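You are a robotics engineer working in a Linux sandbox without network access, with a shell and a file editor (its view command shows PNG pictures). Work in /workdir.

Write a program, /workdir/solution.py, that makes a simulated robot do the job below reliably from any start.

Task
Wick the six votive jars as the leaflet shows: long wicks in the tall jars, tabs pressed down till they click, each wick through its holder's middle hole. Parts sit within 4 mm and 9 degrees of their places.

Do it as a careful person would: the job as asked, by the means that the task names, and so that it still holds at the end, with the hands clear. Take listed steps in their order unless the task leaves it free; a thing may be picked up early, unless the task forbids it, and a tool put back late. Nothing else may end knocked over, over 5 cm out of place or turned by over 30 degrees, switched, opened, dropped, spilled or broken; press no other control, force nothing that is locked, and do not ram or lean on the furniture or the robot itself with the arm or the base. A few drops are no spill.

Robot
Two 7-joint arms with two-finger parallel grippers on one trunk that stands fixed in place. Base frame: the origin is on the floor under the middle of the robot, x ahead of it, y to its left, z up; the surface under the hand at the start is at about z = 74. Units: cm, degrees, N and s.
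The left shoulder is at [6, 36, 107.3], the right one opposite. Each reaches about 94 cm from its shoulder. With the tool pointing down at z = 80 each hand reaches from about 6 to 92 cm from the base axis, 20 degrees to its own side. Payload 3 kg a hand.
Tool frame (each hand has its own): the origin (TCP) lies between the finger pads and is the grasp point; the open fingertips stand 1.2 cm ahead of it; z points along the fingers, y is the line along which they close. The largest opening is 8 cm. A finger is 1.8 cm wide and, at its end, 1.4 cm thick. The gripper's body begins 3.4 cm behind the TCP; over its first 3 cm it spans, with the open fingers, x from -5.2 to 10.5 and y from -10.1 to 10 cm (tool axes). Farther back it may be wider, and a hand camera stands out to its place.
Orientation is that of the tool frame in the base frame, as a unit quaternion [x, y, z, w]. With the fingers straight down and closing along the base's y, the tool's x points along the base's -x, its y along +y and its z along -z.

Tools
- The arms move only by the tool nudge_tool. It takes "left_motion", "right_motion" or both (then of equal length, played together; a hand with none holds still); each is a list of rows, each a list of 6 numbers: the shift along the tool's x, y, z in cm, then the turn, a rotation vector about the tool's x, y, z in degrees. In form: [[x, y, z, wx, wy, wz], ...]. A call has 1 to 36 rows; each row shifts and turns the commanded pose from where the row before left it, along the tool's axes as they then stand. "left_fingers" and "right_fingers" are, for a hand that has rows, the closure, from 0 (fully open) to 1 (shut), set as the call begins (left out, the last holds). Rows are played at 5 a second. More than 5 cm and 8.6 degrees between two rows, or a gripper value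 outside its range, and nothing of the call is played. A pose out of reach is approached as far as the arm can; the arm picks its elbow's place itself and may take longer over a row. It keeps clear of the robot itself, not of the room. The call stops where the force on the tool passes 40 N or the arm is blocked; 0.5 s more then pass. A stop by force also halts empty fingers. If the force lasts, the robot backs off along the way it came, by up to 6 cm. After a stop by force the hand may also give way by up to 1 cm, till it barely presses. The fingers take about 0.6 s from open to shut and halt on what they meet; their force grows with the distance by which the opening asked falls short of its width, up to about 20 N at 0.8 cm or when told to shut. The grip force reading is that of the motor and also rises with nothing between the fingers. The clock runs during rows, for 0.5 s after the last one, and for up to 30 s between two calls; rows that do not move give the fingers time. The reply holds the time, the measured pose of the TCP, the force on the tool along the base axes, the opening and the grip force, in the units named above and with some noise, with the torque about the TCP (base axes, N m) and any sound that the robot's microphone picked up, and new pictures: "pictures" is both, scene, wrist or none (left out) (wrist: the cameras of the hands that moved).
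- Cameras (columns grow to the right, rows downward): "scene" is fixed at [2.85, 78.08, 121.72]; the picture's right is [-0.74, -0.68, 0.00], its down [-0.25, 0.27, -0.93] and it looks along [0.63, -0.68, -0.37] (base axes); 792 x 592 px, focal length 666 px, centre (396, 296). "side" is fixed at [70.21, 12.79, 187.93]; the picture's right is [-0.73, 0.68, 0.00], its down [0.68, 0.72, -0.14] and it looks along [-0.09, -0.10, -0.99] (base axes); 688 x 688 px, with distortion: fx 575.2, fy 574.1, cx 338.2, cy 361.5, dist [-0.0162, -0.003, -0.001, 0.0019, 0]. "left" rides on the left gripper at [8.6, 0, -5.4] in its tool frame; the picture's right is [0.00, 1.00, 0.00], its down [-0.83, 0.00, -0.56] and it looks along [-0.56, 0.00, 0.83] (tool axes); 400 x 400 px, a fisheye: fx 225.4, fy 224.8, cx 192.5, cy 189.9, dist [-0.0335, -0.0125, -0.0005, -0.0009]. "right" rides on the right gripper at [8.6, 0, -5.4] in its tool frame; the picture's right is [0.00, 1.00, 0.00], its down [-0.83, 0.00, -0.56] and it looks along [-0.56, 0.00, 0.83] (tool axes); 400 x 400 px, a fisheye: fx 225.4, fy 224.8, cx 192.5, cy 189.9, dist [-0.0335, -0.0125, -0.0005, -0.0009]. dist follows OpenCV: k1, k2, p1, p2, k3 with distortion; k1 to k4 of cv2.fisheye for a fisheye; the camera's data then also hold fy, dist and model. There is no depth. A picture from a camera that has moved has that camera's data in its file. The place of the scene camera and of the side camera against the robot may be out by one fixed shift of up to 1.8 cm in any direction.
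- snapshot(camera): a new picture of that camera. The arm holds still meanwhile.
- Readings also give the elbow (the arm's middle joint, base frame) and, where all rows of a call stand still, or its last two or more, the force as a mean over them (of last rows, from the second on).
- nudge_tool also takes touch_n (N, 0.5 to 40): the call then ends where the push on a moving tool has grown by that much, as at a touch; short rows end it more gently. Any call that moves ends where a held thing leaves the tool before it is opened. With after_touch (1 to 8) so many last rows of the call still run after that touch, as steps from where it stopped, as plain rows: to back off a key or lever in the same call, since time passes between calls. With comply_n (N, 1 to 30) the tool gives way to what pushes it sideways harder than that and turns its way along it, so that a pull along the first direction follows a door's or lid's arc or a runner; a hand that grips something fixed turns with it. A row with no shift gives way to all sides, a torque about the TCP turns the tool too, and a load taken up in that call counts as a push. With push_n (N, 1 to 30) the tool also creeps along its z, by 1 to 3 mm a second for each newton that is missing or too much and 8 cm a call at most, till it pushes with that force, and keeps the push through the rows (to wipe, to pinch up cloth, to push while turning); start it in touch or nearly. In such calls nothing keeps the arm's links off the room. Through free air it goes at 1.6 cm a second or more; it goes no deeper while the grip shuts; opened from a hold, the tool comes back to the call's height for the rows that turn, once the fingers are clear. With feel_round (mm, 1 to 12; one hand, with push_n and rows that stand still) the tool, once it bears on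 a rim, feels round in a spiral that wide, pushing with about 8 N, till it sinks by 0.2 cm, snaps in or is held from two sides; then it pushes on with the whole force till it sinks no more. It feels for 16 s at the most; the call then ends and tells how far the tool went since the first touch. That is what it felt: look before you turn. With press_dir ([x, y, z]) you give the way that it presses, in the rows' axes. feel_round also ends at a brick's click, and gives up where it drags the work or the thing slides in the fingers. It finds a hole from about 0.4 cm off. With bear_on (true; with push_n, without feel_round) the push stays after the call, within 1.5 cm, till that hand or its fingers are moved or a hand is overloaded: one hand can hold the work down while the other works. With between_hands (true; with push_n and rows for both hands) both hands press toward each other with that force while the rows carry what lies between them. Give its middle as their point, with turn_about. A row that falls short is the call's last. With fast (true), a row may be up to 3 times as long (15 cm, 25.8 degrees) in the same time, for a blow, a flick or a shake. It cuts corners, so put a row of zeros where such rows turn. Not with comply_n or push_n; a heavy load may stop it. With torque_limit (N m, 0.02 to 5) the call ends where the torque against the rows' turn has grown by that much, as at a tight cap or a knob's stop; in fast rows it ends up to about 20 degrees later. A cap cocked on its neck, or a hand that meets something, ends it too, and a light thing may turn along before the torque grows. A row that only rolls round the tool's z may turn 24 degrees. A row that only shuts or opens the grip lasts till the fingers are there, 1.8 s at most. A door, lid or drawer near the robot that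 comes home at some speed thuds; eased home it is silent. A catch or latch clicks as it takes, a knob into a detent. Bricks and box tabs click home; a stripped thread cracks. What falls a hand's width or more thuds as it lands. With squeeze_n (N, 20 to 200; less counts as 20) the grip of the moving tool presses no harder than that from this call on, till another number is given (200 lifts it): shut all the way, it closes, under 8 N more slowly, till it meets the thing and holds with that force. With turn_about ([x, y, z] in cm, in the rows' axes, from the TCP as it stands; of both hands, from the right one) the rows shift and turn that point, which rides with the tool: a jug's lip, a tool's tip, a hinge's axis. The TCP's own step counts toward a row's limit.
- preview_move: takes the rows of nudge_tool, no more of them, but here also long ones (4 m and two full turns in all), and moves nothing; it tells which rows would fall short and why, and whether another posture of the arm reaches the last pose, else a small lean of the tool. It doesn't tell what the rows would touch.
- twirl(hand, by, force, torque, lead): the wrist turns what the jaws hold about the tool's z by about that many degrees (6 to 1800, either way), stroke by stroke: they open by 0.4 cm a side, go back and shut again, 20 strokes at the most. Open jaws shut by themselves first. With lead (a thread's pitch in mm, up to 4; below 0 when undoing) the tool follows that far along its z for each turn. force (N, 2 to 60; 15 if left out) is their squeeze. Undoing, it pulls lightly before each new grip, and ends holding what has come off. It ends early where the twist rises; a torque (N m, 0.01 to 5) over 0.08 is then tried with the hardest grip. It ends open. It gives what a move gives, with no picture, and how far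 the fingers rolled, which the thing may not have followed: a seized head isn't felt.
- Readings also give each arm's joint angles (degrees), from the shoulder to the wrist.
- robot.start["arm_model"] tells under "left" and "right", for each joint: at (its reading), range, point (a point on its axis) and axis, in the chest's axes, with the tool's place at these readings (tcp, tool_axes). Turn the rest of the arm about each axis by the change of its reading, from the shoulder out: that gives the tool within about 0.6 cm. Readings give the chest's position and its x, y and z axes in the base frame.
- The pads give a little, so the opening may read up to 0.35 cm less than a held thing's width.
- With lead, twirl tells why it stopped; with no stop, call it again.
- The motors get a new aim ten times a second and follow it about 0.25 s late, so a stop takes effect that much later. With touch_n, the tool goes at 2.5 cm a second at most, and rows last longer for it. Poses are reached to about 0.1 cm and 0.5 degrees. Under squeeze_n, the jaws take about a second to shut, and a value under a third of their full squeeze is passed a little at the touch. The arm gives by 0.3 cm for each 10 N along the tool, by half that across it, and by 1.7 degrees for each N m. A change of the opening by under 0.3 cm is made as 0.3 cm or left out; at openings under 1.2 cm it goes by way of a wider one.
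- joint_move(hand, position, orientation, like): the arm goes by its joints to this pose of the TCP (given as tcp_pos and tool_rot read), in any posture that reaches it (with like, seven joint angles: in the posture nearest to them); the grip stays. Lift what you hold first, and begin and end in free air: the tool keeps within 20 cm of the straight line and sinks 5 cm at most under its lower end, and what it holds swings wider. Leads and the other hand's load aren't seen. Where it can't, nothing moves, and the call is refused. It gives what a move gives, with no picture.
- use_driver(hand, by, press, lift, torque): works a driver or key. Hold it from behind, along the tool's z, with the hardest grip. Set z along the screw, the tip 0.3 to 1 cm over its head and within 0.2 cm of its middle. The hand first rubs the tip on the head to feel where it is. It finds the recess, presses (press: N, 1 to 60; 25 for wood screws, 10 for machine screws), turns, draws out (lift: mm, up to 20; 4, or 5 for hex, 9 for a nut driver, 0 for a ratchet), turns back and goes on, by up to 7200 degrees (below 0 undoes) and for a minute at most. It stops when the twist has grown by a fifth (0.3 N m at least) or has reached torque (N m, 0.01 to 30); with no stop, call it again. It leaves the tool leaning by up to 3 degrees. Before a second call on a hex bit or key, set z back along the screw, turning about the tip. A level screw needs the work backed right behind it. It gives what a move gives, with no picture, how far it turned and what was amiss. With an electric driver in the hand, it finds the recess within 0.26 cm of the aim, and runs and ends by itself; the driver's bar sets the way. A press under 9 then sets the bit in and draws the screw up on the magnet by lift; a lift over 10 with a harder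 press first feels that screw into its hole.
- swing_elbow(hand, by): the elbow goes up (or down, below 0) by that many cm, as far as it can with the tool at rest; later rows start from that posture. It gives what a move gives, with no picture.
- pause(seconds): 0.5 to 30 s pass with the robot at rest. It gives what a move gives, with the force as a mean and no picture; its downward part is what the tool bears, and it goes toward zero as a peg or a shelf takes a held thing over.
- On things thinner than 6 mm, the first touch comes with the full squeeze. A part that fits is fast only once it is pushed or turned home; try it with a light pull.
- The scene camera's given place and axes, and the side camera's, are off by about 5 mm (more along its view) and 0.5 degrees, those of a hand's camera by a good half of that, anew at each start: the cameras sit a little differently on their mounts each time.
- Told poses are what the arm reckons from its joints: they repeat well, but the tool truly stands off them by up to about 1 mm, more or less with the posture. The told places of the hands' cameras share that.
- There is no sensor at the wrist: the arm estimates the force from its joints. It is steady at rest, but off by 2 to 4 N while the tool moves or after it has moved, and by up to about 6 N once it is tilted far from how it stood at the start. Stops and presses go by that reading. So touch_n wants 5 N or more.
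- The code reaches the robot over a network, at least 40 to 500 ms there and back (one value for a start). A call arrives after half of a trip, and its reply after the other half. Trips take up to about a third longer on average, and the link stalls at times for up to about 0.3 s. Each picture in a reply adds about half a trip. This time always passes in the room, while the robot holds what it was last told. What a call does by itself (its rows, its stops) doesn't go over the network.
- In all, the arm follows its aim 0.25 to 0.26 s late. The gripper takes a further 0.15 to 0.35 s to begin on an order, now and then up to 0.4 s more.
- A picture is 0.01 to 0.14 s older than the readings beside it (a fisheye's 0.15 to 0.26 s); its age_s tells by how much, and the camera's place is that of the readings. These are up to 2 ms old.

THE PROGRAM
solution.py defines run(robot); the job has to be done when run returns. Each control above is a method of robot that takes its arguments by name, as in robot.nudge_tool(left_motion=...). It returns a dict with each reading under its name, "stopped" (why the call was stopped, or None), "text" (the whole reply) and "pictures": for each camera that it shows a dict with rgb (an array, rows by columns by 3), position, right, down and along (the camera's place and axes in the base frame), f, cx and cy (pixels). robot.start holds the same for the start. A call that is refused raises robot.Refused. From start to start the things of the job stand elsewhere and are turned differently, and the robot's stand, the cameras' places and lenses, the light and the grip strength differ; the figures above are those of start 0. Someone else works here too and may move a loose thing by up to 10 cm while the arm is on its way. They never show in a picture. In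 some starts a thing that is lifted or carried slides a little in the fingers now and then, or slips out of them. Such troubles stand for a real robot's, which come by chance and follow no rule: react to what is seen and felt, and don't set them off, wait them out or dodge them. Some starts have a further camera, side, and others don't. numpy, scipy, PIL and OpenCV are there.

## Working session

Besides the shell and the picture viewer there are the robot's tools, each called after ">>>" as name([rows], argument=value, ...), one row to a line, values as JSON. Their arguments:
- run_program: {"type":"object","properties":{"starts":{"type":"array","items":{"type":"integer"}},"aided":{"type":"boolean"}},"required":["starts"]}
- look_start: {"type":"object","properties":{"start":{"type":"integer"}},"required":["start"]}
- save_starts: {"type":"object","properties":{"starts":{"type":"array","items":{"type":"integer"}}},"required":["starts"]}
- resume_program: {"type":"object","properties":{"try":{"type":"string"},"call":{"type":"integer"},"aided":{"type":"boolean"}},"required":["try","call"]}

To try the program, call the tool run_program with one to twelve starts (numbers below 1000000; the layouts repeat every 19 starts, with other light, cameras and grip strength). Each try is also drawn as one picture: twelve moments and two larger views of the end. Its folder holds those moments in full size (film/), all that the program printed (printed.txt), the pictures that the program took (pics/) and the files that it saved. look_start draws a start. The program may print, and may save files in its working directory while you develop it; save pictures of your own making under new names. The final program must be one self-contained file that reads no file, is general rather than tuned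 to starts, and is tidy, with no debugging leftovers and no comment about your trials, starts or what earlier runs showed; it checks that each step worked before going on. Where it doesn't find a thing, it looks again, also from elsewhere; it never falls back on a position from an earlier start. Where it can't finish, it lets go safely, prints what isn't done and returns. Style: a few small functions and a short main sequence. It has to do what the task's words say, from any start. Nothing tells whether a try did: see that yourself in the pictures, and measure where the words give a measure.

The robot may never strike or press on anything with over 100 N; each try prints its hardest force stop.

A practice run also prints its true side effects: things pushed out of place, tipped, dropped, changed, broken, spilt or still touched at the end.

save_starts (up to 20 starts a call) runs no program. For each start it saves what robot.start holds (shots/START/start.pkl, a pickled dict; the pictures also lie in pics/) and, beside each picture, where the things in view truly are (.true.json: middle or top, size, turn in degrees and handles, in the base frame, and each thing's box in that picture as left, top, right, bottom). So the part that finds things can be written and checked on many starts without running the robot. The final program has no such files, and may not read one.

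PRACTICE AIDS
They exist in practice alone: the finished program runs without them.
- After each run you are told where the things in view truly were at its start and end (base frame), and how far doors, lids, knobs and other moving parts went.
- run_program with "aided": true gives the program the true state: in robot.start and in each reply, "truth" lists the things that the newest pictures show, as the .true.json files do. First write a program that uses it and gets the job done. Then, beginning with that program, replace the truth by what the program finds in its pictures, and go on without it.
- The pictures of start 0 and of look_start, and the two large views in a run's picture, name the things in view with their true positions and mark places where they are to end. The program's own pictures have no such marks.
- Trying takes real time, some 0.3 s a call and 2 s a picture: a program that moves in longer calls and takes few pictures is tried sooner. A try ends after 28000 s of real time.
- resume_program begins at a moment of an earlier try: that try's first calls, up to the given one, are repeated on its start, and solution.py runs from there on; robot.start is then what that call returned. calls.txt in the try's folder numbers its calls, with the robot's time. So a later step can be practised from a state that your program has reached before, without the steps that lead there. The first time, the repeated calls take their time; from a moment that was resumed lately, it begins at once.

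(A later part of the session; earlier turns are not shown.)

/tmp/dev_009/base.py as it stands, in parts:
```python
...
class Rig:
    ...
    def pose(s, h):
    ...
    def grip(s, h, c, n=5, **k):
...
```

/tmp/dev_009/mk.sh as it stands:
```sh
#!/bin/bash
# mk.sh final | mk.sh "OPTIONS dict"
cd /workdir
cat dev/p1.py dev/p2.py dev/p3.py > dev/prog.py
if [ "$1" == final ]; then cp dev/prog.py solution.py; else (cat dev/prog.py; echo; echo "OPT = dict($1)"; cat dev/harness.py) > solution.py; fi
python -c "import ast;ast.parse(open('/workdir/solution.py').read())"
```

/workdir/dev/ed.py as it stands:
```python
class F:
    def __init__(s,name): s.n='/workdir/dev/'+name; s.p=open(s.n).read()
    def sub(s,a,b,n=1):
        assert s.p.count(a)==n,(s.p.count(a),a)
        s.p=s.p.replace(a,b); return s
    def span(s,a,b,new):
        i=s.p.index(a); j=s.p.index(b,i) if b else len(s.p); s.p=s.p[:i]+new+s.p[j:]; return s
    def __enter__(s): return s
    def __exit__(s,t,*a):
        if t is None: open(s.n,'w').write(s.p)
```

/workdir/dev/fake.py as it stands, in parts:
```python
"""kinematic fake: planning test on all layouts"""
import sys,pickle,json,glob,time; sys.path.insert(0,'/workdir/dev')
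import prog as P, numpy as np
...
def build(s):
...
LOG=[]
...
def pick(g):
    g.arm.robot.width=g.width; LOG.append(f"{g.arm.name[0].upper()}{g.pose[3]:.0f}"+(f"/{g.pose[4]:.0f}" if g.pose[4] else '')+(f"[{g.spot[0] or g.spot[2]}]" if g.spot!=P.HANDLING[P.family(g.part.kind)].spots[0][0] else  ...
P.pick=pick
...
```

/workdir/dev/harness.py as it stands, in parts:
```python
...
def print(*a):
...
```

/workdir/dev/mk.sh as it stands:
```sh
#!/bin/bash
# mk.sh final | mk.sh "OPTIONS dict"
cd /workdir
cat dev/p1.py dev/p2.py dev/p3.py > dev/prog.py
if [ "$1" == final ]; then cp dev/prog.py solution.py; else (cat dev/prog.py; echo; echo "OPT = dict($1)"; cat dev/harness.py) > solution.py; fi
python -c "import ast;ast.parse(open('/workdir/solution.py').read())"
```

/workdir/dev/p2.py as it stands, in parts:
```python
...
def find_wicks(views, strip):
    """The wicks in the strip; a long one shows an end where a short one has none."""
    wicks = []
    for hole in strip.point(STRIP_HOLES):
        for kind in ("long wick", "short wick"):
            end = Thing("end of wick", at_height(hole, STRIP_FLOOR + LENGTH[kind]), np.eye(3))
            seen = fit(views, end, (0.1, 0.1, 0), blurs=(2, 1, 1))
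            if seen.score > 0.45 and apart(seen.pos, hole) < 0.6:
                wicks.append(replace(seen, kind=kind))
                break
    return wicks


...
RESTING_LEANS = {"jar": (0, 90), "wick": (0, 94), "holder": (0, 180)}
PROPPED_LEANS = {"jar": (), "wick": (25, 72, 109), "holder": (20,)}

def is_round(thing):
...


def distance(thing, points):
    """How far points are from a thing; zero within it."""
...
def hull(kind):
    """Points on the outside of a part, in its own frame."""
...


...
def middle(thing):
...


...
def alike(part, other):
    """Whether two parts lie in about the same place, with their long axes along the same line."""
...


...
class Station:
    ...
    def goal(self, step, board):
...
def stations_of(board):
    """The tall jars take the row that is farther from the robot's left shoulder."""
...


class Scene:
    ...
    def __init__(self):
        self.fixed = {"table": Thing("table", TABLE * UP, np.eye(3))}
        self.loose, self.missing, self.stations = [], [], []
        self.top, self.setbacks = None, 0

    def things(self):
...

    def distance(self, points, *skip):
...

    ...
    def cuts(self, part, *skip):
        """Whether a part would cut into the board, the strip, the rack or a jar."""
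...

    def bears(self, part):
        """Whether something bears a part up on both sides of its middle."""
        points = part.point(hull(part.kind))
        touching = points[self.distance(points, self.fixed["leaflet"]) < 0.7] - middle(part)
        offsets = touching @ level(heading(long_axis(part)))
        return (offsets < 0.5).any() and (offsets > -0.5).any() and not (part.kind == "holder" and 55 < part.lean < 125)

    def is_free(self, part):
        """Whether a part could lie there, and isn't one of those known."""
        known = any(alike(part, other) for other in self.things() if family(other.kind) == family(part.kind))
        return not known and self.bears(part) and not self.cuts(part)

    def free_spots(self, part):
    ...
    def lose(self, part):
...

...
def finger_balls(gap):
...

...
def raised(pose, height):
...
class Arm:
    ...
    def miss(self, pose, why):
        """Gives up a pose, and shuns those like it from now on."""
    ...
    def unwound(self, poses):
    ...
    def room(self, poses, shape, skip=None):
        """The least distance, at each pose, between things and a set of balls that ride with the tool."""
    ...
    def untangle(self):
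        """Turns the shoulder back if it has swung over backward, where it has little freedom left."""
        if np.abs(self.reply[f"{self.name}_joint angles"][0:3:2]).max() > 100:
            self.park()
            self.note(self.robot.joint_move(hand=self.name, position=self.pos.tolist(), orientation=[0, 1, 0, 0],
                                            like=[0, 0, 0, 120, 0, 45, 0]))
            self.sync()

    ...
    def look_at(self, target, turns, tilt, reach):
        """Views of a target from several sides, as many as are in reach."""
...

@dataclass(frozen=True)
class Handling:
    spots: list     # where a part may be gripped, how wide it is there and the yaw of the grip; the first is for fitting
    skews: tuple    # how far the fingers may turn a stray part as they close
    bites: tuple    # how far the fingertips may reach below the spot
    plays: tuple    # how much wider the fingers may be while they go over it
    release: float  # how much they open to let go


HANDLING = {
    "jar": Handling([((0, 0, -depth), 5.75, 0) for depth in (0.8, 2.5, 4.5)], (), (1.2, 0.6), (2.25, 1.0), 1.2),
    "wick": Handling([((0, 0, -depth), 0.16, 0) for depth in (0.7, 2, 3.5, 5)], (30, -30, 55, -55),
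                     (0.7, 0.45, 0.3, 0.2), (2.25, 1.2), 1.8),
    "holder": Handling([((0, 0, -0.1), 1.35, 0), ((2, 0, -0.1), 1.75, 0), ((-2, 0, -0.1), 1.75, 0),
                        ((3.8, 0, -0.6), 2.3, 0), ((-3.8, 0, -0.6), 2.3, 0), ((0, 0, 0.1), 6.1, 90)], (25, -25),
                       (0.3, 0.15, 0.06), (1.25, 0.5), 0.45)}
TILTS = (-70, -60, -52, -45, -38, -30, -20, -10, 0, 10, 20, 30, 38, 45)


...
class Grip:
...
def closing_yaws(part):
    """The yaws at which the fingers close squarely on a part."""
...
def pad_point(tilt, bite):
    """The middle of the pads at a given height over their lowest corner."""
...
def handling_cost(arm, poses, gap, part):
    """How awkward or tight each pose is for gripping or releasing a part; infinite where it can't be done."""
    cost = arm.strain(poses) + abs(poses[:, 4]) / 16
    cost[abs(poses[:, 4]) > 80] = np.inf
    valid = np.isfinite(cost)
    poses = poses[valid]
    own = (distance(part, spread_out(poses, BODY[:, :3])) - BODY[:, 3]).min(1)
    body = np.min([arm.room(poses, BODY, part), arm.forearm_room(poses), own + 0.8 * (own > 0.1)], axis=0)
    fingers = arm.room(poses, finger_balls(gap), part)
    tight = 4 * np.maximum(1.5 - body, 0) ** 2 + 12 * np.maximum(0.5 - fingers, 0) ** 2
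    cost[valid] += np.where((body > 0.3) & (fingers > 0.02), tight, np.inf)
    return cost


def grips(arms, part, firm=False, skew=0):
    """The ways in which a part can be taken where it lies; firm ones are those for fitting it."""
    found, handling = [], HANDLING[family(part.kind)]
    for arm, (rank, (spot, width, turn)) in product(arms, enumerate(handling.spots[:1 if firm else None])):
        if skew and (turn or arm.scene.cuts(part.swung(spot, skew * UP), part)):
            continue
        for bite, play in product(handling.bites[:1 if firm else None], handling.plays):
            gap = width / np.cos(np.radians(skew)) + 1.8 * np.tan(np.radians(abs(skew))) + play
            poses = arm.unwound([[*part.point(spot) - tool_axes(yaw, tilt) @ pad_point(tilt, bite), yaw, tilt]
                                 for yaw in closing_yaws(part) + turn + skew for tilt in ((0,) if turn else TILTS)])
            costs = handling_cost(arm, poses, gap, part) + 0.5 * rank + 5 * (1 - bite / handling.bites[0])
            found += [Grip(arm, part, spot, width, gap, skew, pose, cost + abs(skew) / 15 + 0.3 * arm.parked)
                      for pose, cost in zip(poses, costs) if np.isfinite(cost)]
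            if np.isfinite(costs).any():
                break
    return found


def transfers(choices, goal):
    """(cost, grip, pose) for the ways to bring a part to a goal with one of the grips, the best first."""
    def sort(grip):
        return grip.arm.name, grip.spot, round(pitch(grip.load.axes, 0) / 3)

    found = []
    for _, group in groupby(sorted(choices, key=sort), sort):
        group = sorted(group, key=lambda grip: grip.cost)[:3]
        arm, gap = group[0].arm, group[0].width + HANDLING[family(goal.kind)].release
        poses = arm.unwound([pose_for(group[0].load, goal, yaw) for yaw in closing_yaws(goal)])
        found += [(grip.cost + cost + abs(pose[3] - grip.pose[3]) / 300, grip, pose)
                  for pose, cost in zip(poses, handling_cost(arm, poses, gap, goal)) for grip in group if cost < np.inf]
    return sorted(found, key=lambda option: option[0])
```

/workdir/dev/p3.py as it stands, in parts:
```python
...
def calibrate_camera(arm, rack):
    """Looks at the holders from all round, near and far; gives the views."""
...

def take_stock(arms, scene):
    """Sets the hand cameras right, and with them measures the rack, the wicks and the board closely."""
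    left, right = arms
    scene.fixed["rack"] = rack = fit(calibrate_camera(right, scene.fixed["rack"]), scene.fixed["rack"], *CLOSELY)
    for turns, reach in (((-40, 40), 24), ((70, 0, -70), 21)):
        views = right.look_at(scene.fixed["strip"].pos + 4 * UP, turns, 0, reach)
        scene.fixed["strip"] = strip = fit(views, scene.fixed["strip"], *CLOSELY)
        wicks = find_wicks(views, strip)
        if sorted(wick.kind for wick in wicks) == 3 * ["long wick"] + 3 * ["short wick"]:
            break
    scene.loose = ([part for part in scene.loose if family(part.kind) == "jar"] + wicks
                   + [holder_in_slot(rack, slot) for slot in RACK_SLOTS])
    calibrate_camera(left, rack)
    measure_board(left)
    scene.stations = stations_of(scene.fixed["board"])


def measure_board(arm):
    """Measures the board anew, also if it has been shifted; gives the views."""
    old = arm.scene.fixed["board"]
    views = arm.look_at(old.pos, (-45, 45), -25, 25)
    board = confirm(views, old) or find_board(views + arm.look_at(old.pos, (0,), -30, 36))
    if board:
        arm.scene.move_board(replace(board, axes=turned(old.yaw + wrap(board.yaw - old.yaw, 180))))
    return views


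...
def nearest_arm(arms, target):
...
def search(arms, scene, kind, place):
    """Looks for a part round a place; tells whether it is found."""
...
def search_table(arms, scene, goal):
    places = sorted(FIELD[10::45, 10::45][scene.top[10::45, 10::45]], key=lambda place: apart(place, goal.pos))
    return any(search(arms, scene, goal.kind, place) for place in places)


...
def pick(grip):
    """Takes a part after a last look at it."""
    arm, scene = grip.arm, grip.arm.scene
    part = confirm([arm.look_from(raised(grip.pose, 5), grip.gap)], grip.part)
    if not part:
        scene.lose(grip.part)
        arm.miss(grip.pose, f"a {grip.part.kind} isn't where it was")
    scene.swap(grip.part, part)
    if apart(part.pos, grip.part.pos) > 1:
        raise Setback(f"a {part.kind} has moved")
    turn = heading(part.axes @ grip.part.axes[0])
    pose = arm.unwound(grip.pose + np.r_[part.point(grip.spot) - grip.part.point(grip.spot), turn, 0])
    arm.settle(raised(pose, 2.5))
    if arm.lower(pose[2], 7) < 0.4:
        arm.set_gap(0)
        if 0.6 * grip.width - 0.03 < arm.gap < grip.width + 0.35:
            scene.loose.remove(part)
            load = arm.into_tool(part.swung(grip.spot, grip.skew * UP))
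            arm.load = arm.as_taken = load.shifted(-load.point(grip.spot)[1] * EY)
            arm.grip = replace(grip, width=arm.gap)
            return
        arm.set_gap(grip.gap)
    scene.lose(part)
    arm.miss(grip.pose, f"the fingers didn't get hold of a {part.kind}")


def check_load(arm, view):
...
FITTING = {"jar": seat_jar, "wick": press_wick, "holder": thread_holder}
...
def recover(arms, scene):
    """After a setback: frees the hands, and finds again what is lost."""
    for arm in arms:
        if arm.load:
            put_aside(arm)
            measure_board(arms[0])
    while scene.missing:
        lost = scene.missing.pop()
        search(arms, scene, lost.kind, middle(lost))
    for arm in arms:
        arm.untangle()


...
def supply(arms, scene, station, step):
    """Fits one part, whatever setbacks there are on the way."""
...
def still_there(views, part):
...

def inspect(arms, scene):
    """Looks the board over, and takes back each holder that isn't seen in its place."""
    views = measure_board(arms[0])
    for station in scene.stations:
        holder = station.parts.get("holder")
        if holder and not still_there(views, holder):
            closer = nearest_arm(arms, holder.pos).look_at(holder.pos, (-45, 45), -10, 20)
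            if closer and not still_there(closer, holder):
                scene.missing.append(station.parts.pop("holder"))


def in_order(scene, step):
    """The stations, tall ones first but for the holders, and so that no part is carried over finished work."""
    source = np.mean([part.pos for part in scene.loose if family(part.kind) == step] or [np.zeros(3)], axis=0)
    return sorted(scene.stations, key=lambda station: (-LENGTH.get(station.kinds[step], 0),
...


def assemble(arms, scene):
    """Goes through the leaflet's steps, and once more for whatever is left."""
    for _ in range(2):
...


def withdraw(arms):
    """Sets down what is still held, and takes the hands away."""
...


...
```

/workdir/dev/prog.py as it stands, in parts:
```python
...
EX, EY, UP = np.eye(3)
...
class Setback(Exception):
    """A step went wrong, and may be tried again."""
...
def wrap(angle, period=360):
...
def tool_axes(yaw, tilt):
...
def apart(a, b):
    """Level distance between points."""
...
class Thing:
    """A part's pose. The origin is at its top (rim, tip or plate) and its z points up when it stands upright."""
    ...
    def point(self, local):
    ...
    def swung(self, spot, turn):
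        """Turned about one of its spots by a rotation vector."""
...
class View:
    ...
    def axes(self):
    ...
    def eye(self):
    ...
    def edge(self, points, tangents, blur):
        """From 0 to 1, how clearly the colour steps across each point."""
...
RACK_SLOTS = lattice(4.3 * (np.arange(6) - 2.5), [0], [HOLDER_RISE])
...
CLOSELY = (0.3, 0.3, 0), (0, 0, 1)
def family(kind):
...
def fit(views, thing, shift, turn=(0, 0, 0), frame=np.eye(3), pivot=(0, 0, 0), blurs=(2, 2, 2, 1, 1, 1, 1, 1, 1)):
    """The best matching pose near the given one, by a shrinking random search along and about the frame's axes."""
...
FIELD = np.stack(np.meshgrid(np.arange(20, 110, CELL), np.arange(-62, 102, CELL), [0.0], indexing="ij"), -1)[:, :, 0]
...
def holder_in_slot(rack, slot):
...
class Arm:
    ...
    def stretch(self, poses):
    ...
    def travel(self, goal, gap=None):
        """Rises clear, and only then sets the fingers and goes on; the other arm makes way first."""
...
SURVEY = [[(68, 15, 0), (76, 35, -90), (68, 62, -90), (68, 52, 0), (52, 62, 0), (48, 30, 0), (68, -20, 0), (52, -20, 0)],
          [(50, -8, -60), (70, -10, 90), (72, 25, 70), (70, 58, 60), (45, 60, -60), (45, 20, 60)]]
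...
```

```bash
cd /workdir/dev && cat > /tmp/e30.py <<'E'
import sys; sys.path.insert(0,'/workdir/dev')
from ed import F
with F('p2.py') as f:
    f.sub('if seen.score > 0.45 and apart(seen.pos, hole) < 0.6:','if seen.score > 0.42 and apart(seen.pos, hole) < 0.6:')
    f.sub('"holder": (20,)}','"holder": (20, 50)}')
    f.sub('''        self.loose, self.missing, self.stations = [], [], []
        self.top, self.setbacks = None, 0
''','''        self.loose, self.missing, self.stations, self.fumbles = [], [], [], []
        self.top, self.last_seen, self.setbacks = None, {}, 0
''')
    f.sub('''        return (offsets < 0.5).any() and (offsets > -0.5).any() and not (part.kind == "holder" and 55 < part.lean < 125)
''','''        on_edge = part.kind == "holder" and (70 < part.lean < 110 or abs(part.axes[2, 1]) > 0.7)
        return (offsets < 0.5).any() and (offsets > -0.5).any() and not on_edge
''')
    f.sub('''        """Whether a part could lie there, and isn't one of those known."""
        known = any(alike(part, other) for other in self.things() if family(other.kind) == family(part.kind))
        return not known and self.bears(part) and not self.cuts(part)
''','''        """Whether a part could lie there, and is neither one of those known nor the leaflet's edge."""
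        known = any(alike(part, other) for other in self.things() if family(other.kind) == family(part.kind))
        on_leaflet = distance(self.fixed["leaflet"], part.point(hull(part.kind))).mean() < 1.2
        return not known and not on_leaflet and self.bears(part) and not self.cuts(part)
''')
    f.sub('''        if np.abs(self.reply[f"{self.name}_joint angles"][0:3:2]).max() > 100:
''','''        swing, _, roll, *_ = self.reply[f"{self.name}_joint angles"]
        if abs(swing) > 100 or abs(roll) > 55:
''')
    f.sub('''        """Turns the shoulder back if it has swung over backward, where it has little freedom left."""''',
          '''        """Turns the shoulder back if it has wound itself up, where it has little freedom left."""''')
    f.sub('''    fingers = arm.room(poses, finger_balls(gap), part)
    tight = 4 * np.maximum(1.5 - body, 0) ** 2 + 12 * np.maximum(0.5 - fingers, 0) ** 2
''','''    fingers, beside = (arm.room(raised(poses, height), finger_balls(gap), part) for height in (0, 0.4))
    tight = [4, 12, 30] @ np.maximum([1.5 - body, 0.5 - fingers, 0.45 - beside], 0) ** 2
''')
    f.span('def grips(arms','def transfers(','''def grips_at(arm, part, hold, skew, bite, play):
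    """The grips on one spot of a part; one that has failed there before costs more."""
    spot, width, turn, cost = hold
    place = part.point(spot)
    gap = width / np.cos(np.radians(skew)) + 1.8 * np.tan(np.radians(abs(skew))) + play
    poses = arm.unwound([[*place - tool_axes(yaw, tilt) @ pad_point(tilt, bite), yaw, tilt]
                         for yaw in closing_yaws(part) + turn + skew for tilt in ((0,) if turn else TILTS)])
    costs = handling_cost(arm, poses, gap, part) + cost + 0.3 * arm.parked
    costs += 5 * (1 - bite / HANDLING[family(part.kind)].bites[0]) + abs(skew) / (15 if is_round(part) else 8)
    for failed in arm.scene.fumbles:
        same_line = abs(wrap(poses[:, 3] - failed.pose[3], 180)) < 12
        costs += 3 * same_line * (apart(place, failed.part.point(failed.spot)) < 1)
    return [Grip(arm, part, spot, width, gap, skew, pose, cost) for pose, cost in zip(poses, costs) if cost < np.inf]


def grips(arms, part, firm=False, skew=0):
    """The ways in which a part can be taken where it lies; firm ones are those for fitting it."""
    found, handling, count = [], HANDLING[family(part.kind)], 1 if firm else None
    for arm, hold in product(arms, handling.holds[:count]):
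        spot, _, lengthwise, _ = hold
        if lengthwise and (skew or part.lean > 4) or skew and arm.scene.cuts(part.swung(spot, skew * UP), part):
            continue
        options = (grips_at(arm, part, hold, skew, *way) for way in product(handling.bites[:count], handling.plays))
        found += next(filter(None, options), [])
    return found


''')
    f.span('@dataclass(frozen=True)\nclass Handling','TILTS =','''@dataclass(frozen=True)
class Handling:
    holds: list     # a spot to grip, the width there, the yaw of the grip and its cost; the first is for fitting
    skews: tuple    # how far the fingers may turn a stray part as they close
    bites: tuple    # how far the fingertips may reach below the spot
    plays: tuple    # how much wider the fingers may be while they go over it
    release: float  # how much they open to let go


HANDLING = {
    "jar": Handling([((0, 0, -depth), 5.75, 0, rank / 2) for rank, depth in enumerate((0.8, 2.5, 4.5))],
                    (), (1.2, 0.6), (2.25, 1.0), 1.2),
    "wick": Handling([((0, 0, -depth), 0.16, 0, rank / 2) for rank, depth in enumerate((0.7, 2, 3.5, 5))],
                     (30, -30, 55, -55), (0.7, 0.45, 0.3, 0.2), (2.25, 1.2), 1.8),
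    "holder": Handling([((0, 0, -0.1), 1.35, 0, 0), ((2, 0, -0.1), 1.75, 0, 0.7), ((-2, 0, -0.1), 1.75, 0, 0.7),
                        ((3.8, 0, -0.6), 2.3, 0, 1.7), ((-3.8, 0, -0.6), 2.3, 0, 1.7), ((0, 0, 0.1), 6.1, 90, 5)],
                       (25, -25), (0.3, 0.15, 0.06), (1.25, 0.5), 0.45)}
''')
with F('p3.py') as f:
    f.span('def take_stock(','def measure_board(','''def count_wicks(arm):
    """Looks along the strip, from more sides until all its wicks are made out."""
    scene, views = arm.scene, []
    for turns, reach in (((-40, 40), 24), ((70, 0, -70), 21), ((20, -20), 28)):
        views += arm.look_at(scene.fixed["strip"].pos + 4 * UP, turns, 0, reach)
        scene.fixed["strip"] = strip = fit(views, scene.fixed["strip"], *CLOSELY)
        wicks = find_wicks(views, strip)
        lacking = [kind for kind in ("long wick", "short wick") for _ in range(3 - sum(w.kind == kind for w in wicks))]
        if not lacking:
            break
    scene.missing += [Thing(kind, strip.pos, np.eye(3)) for kind in lacking]
    return wicks


def take_stock(arms, scene):
    """Sets the hand cameras right, and with them measures the rack, the wicks and the board closely."""
    left, right = arms
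    scene.fixed["rack"] = rack = fit(calibrate_camera(right, scene.fixed["rack"]), scene.fixed["rack"], *CLOSELY)
    jars = [part for part in scene.loose if family(part.kind) == "jar"]
    scene.loose = jars + count_wicks(right) + [holder_in_slot(rack, slot) for slot in RACK_SLOTS]
    calibrate_camera(left, rack)
    measure_board(left)
    scene.stations = stations_of(scene.fixed["board"])


''')
    f.sub('''    places = sorted(FIELD[10::45, 10::45][scene.top[10::45, 10::45]], key=lambda place: apart(place, goal.pos))
''','''    start = scene.last_seen.get(goal.kind, goal.pos)
    places = sorted(FIELD[10::45, 10::45][scene.top[10::45, 10::45]], key=lambda place: apart(place, start))
''')
    f.sub('''        search(arms, scene, lost.kind, middle(lost))
''','''        if not search(arms, scene, lost.kind, middle(lost)):
            scene.last_seen[lost.kind] = middle(lost)
''')
    f.sub('''    scene.lose(part)
    arm.miss(grip.pose, f"the fingers didn't get hold of a {part.kind}")
''','''    scene.lose(part)
    scene.fumbles.append(grip)
    raise Setback(f"the fingers didn't get hold of a {part.kind}")
''')
    f.span('def inspect(','def in_order(','''def inspect(arms, scene):
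    """Looks the board over, and takes back each holder that isn't seen in its place; tells whether all are."""
    views = measure_board(arms[0])
    for station in scene.stations:
        holder = station.parts.get("holder")
        if holder and not still_there(views, holder):
            closer = nearest_arm(arms, holder.pos).look_at(holder.pos, (-45, 45), -10, 20)
            if closer and not still_there(closer, holder):
                scene.missing.append(station.parts.pop("holder"))
    return not scene.missing


''')
    f.span('def assemble(','def withdraw(','''def fit_all(arms, scene, step):
    """Does one of the leaflet's steps at each station that is ready for it, with a second round for those left."""
    for station in 2 * in_order(scene, step):
        if len(station.parts) == list(FITTING).index(step):
            supply(arms, scene, station, step)


def assemble(arms, scene):
    for step in FITTING:
        fit_all(arms, scene, step)
    if not inspect(arms, scene):
        fit_all(arms, scene, "holder")
        inspect(arms, scene)


''')
E
python /tmp/e30.py && sed -i 's/\.spots\[0\]\[0\]/.holds[0][0]/' fake.py && ./mk.sh final && cd .. && (time python dev/fake.py 2>&1 | cut -c1-230)
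```

```text
0 left 0 14s R15>30 R15>30 R15>30 R15>45 R15>45 R0/10>45 L22>-82 R22>98 R22>98 R22>98 R22>98 R22>98 
1 left 0 18s L15/-10>-45 L-30>-30 L-30>-30 L-30>-15 R30>60 R15>60 R15/20>45 L24>-84 L24>-84 R24>96 R24>96 R24>96 R24>96 
2 left 0 18s L-30>-0 L-30>-15 L-45>-30 L-45>0 L-45>-15 L-45>-30 L8>7 L8>7 L8>7 L8>7 R8>7 R8>7 
3 left 0 14s L15/30>-0 L-30/20>-15 R30/20>45 R15/10>30 R15/30>45 R15/10>45 R15/10>45 L11>-9 L11>-9 L11>-9 L11>-9 R11>-9 R11>-9 
4 left 0 14s L-0/10>-15 R15/30>45 R15>30 R15>30 R15/10>45 R15>45 R0>30 L18>-19 L18>-19 R18>-19 R18>-19 R18>-19 R18>-19 
5 left 0 17s L-30>-30 L-45>-30 L-45>-30 R15>60 R15>45 R15/10>45 R4>77 R4>77 L4>-103 R4>77 R4>77 R4>77 
6 left 0 17s L-45>-15 L-45>-30 L-45>-30 L-45>-15 L-45>-30 L-60>-45 L-1>-8 L-1>-8 L-1>-8 L-1>-8 L-1>-8 L-1>-8 
7 left 0 16s L-15/10>-30 R30>45 R15>30 R15>30 R15>45 R15>45 R15/10>30 R26>78 L26>-102 R26>78 R26>78 R26>78 R26>78 
8 left 0 18s L-30>0 L-30>-15 L-45>-30 L-45>-15 R15>45 R15>45 L-13>-2 L-13>-2 L-13>-2 L-13>-2 L-13>-2 L-13>-2 
9 left 0 21s L-30>-30 L-30>-15 L-30>-15 R30>60 L-30/20>0 R15/20>60 L27>-73 L27>-73 R27>107 L27>-73 R27>107 R27>107 
10 left 0 25s L30/10>-15 R15>45 R30/10>45 R30/10>30 R15>45 R15/10>45 R15 DOWN[ 68. -24.]l0t0 L-45/38>-45 L-20>-93 L-20>-93 L-20>-93 L-20>-93 L-20>-93 R-20>87 
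11 left 0 21s L-30>-15 L-30/10>-15 R15>30 R15/20>45 R15>45 R15>45 L-3>-4 L-3>-4 L-3>-4 L-3>-4 L-3>-4 L-3/10>-4 
12 left 0 21s L-15>-15 L-30>-15 L-30>-15 L-30/10>-15 L-30/20>0 L-30/20>-0 L-17>-85 L-17>-85 L-17>-85 L-17>-85 L-17>-85 L-17>-85 
13 left 0 22s L15/10>-15 L30/10>-45 R15>45 R30/20>45 L-30/38>-30 R15/10>45 R15 DOWN[72.  4.]l0t0 L-30>-15 R15 DOWN[72.  4.]l0t0 L-30>-15 L12>-84 L12>-84 L12>-84 L12>-84 L12/10>-84 R12>96 
14 left 0 23s L-30/10>-30 R30>45 L-30/10>-30 R30>60 R15>45 L-30/20>-15 L-17>-91 L-17>-91 L-17>-91 L-17>-91 L-17>-91 L73[0.1] DOWN[66.  0.]l0t0 R45>89 
15 left 0 16s L30/10>0 L-30>-15 L-30/10>-15 R15/10>30 R15/30>45 R15/10>45 R15>30 L0>-1 L0>-1 L0/20>-1 R0/10>-1 R0/20>-1 R0>-1 
16 left 0 18s L-30>-30 L-30>-30 L-45>-30 R15>60 R15>45 R15/10>45 L-9>-87 L-9>-87 L-9>-87 L-9>-87 L-9>-87 R-9>93 
17 left 0 19s L-30>-15 L-30>-15 L-45>-30 L-45/10>-15 R15>45 R15>45 L-0>-1 L0>-1 L-0>-1 L0>-1 L-0>-1 L0/10>-1 
18 left 0 14s L15/10>-15 L15/38>-30 L-15>-15 L-15>-15 L-30>-15 L-30>-15 L-30/10>-15 L-30/10>-15 L3>-87 L3>-87 L3>-87 L3>-87 R3>93 L3/10>-87 
real	5m45.635s
user	5m44.970s
sys	0m0.638s
```

```bash
cd /workdir && cat > /tmp/d14.py <<'E'
import sys; sys.path.insert(0,'/workdir/dev')
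import fake; from fake import *
hm=P.halfway_moves
def H(arms,scene,part,goal):
    if part.kind=='holder':
        print('part',part.pos,part.yaw,'goal',goal.pos)
        for g in sorted(P.grips(arms,part),key=lambda g:g.cost)[:8]: print(g.arm.name,g.spot,g.pose,round(g.cost,2),g.arm.stretch(g.pose[None]))
        for a in arms:
            print([(round(c,1),g.pose,p) for c,g,p in P.transfers(P.grips([a],part,True),goal)[:2]])
    return hm(arms,scene,part,goal)
P.halfway_moves=H
rb,arms,sc=build(14)
for p in P.SURVEY[0]: arms[0 if p[1]>0 else 1].travel(np.array([*p[:2],104,p[2],-20]))
P.assemble(arms,sc); print(LOG[-8:]); print(sc.fixed['rack'].pos,sc.fixed['rack'].yaw, sc.fixed['board'].pos)
E
python /tmp/d14.py
```

```text
part [53.4  2.6 76.9] 163.0 goal [46.5 13.4 82.9]
right (0, 0, 0.1) [53.4  2.6 77.9 73.   0. ] 5.68 [53.1]
left (0, 0, 0.1) [53.4  2.6 77.9 73.   0. ] 6.21 [50.]
left (-3.8, 0, -0.6) [ 57.    1.5  77.4 -17.  -20. ] 10.04 [60.5]
right (-3.8, 0, -0.6) [ 57.    1.5  77.4 -17.  -20. ] 10.74 [59.8]
right (-3.8, 0, -0.6) [ 57.    1.5  77.4 163.   20. ] 11.55 [59.8]
left (-3.8, 0, -0.6) [  57.     1.5   77.4 -197.    20. ] 11.66 [60.5]
right (0, 0, -0.1) [ 53.9   2.5  78.  -17.  -60. ] 12.77 [67.9]
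[]
[]
['L-17>-91', 'L-17>-91', 'L-17>-91', 'L-17>-91', 'L-17>-91', 'L73[0.1]', 'DOWN[66.  0.]l0t-0', 'R45>89']
[50.3 -7.6 76. ] 73.0 [56.6 18.2 76.2]
```

```bash
cd /workdir && for r in runs/01[0-2]_*; do grep -A9 -E "PICK .*\(0, 0, 0.1\)" $r/log.txt | grep -E "PICK|got|lower|SETBACK|confirm|!!" | grep -v "stops so far" | sed -E 's/ +/ /g' | cut -c1-215 | sed "s/^/${r:14} /"; done | head -50
```

```text
32 1413.4 #669 PICK right <holder [63.46 3.99 74.46] y-8 l0 s0.79 | err [ 0.16 -0.01 -0.04] dy-0> (0, 0, 0.1) [63.46 3.99 75.91 81.68 0. ] gap 7.35 skew 0 cost 3.3
32 1426.0 #672 confirm <holder [63.46 3.99 74.46] y-8 l0 s0.79 | err [ 0.16 -0.01 -0.04] dy-0> -> <holder [63.35 4.1 74.46] y-8 l0 s0.77 | err [ 0.05 0.1 -0.04] dy-0>
32 1429.7 #675 lower left 0.02 [-1.2 -0.4 2.1] 
32 1432.9 #677 SETBACK the fingers didn't get hold of a holder.
32 1507.5 #694 PICK left <holder [63.39 4.12 74.46] y172 l0 s0.78 | err [ 0.09 0.12 -0.04] dy0> (0, 0, 0.1) [ 63.39 4.12 75.91 -97.92 0. ] gap 7.35 skew 0 cost 4.6
32 1517.9 #697 confirm <holder [63.39 4.12 74.46] y172 l0 s0.78 | err [ 0.09 0.12 -0.04] dy0> -> <holder [63.45 3.96 74.46] y172 l0 s0.81 | err [ 0.15 -0.04 -0.04] dy0>
32 1521.5 #700 lower left 0.04 [-1.3 1.1 2.5] 
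32 1523.3 #701 got 6.02 <holder [63.47 3.96 74.46] y172 l0 s0.81 | err [-0.03 -0.04 -0.04] dy0>
32 1531.9 #706 lower left -0.03 [-1. 1.2 1.9] <holder [72.03 4.05 74.43] y-135 l0 s0.81 | err [ 0.03 -0.05 -0.07] dy-0>
33 1401.2 #535 PICK left <holder [52.54 -0.47 76.46] y-21 l0 s0.83 | err [ 0.14 0.03 -0.04] dy0> (0, 0, 0.1) [52.54 -0.47 77.91 69.16 0. ] gap 7.35 skew 0 cost 3.7
33 1414.6 #538 confirm <holder [52.54 -0.47 76.46] y-21 l0 s0.83 | err [ 0.14 0.03 -0.04] dy0> -> <holder [52.53 -0.48 76.46] y-21 l0 s0.82 | err [ 0.13 0.02 -0.04] dy0>
33 1417.8 #541 lower left -0.02 [-2.1 1.1 -0.1] 
33 1419.6 #542 got 6.05 <holder [52.56 -0.49 76.46] y-21 l0 s0.82 | err [ 0.06 0.01 -0.04] dy0>
33 1431.0 #547 lower left 0.0 [-2. 2.1 -0.5] <holder [66. -0.05 74.46] y-135 l0 s0.82 | err [ 0. -0.05 -0.04] dy-1>
41  798.8 #337 PICK right <holder [63.89 -1.81 75.36] y16 l12 s0.77 | err [-0.01 -0.01 -0.04] dy0 tilt12> (0, 0, 0.1) [ 63.99 -1.77 76.8 106.2 0. ] gap 7.35 skew 0 cost 4.2
41  811.2 #340 confirm <holder [63.89 -1.81 75.36] y16 l12 s0.77 | err [-0.01 -0.01 -0.04] dy0 tilt12> -> <holder [63.97 -1.78 75.36] y16 l12 s0.78 | err [ 0.07 0.02 -0.04] dy-0 tilt12>
41  815.4 #343 lower left 0.16 [0.2 0.8 1.1] 
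41  818.7 #345 SETBACK the fingers didn't get hold of a holder.
41  886.1 #359 PICK right <holder [64.08 -1.81 75.35] y16 l11 s0.78 | err [ 0.08 -0.01 -0.05] dy0 tilt12> (0, 0, 0.1) [ 64.19 -1.78 76.79 -73.89 0. ] gap 7.35 skew 0 cost 5.2
41  893.2 #361 confirm <holder [64.08 -1.81 75.35] y16 l11 s0.78 | err [ 0.08 -0.01 -0.05] dy0 tilt12> -> <holder [64.08 -1.84 75.35] y17 l11 s0.81 | err [ 0.08 -0.04 -0.05] dy1 tilt12>
41  897.1 #364 lower left 0.12 [1.5 1. 3.8] 
41  901.4 #366 SETBACK the fingers didn't get hold of a holder.
41  970.4 #380 PICK right <holder [64.12 -1.93 75.42] y-163 l12 s0.79 | err [ 0.02 -0.03 0.02] dy0 tilt12> (0, 0, 0.1) [ 64.23 -1.91 76.85 107.21 0. ] gap 7.35 skew 0 cost 5.4
41  985.0 #383 confirm <holder [64.12 -1.93 75.42] y-163 l12 s0.79 | err [ 0.02 -0.03 0.02] dy0 tilt12> -> <holder [64.13 -1.97 75.42] y-163 l12 s0.79 | err [ 0.03 -0.07 0.02] dy0 tilt12>
41  989.3 #386 lower left 0.06 [0.1 0.3 1.3] 
41  992.7 #388 SETBACK the fingers didn't get hold of a holder.
41 1060.6 #402 PICK right <holder [64.17 -1.94 75.34] y17 l12 s0.78 | err [ 0.07 -0.04 -0.06] dy1 tilt12> (0, 0, 0.1) [ 64.28 -1.91 76.78 -72.99 0. ] gap 7.35 skew 0 cost 6.4
41 1068.0 #404 confirm <holder [64.17 -1.94 75.34] y17 l12 s0.78 | err [ 0.07 -0.04 -0.06] dy1 tilt12> -> <holder [64.17 -1.96 75.34] y17 l12 s0.82 | err [ 0.07 -0.06 -0.06] dy1 tilt12>
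41 1071.8 #407 lower left 0.13 [-0.7 1.3 3.5] 
41 1076.1 #409 SETBACK the fingers didn't get hold of a holder.
41 1158.6 #426 PICK left <holder [64.19 -1.85 75.37] y-163 l12 s0.78 | err [ 0.09 -0.05 -0.03] dy0 tilt12> (0, 0, 0.1) [ 64.3 -1.82 76.8 -72.62 0. ] gap 7.35 skew 0 cost 3.9
41 1170.1 #429 confirm <holder [64.19 -1.85 75.37] y-163 l12 s0.78 | err [ 0.09 -0.05 -0.03] dy0 tilt12> -> <holder [64.1 -1.86 75.37] y-162 l12 s0.80 | err [-0. -0.06 -0.03] dy1 tilt12>
41 1173.8 #432 lower left 0.14 [-0.5 -0.6 1.7] 
41 1177.8 #434 SETBACK the fingers didn't get hold of a holder.
41 1241.4 #448 PICK left <holder [64.09 -1.8 75.37] y-161 l12 s0.77 | err [-0.01 0. -0.03] dy1 tilt12> (0, 0, 0.1) [ 64.2 -1.77 76.81 -71.5 0. ] gap 7.35 skew 0 cost 5.0
41 1248.8 #450 confirm <holder [64.09 -1.8 75.37] y-161 l12 s0.77 | err [-0.01 0. -0.03] dy1 tilt12> -> <holder [64.13 -1.84 75.37] y-161 l12 s0.80 | err [ 0.03 -0.04 -0.03] dy1 tilt12>
41 1253.0 #453 lower left 0.18 [-0.5 -2.2 1. ] 
41 1256.8 #455 SETBACK the fingers didn't get hold of a holder.
```

```bash
cd /workdir/dev && python - <<'E'
import sys; sys.path.insert(0,'/workdir/dev')
from ed import F
with F('p2.py') as f:
    f.sub('((0, 0, 0.1), 6.1, 90, 5)]','((0, 0, -0.07), 7.0, 90, 5)]')
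E
./mk.sh "calls=1000,wall=3000"
```

```text
(no output)
```

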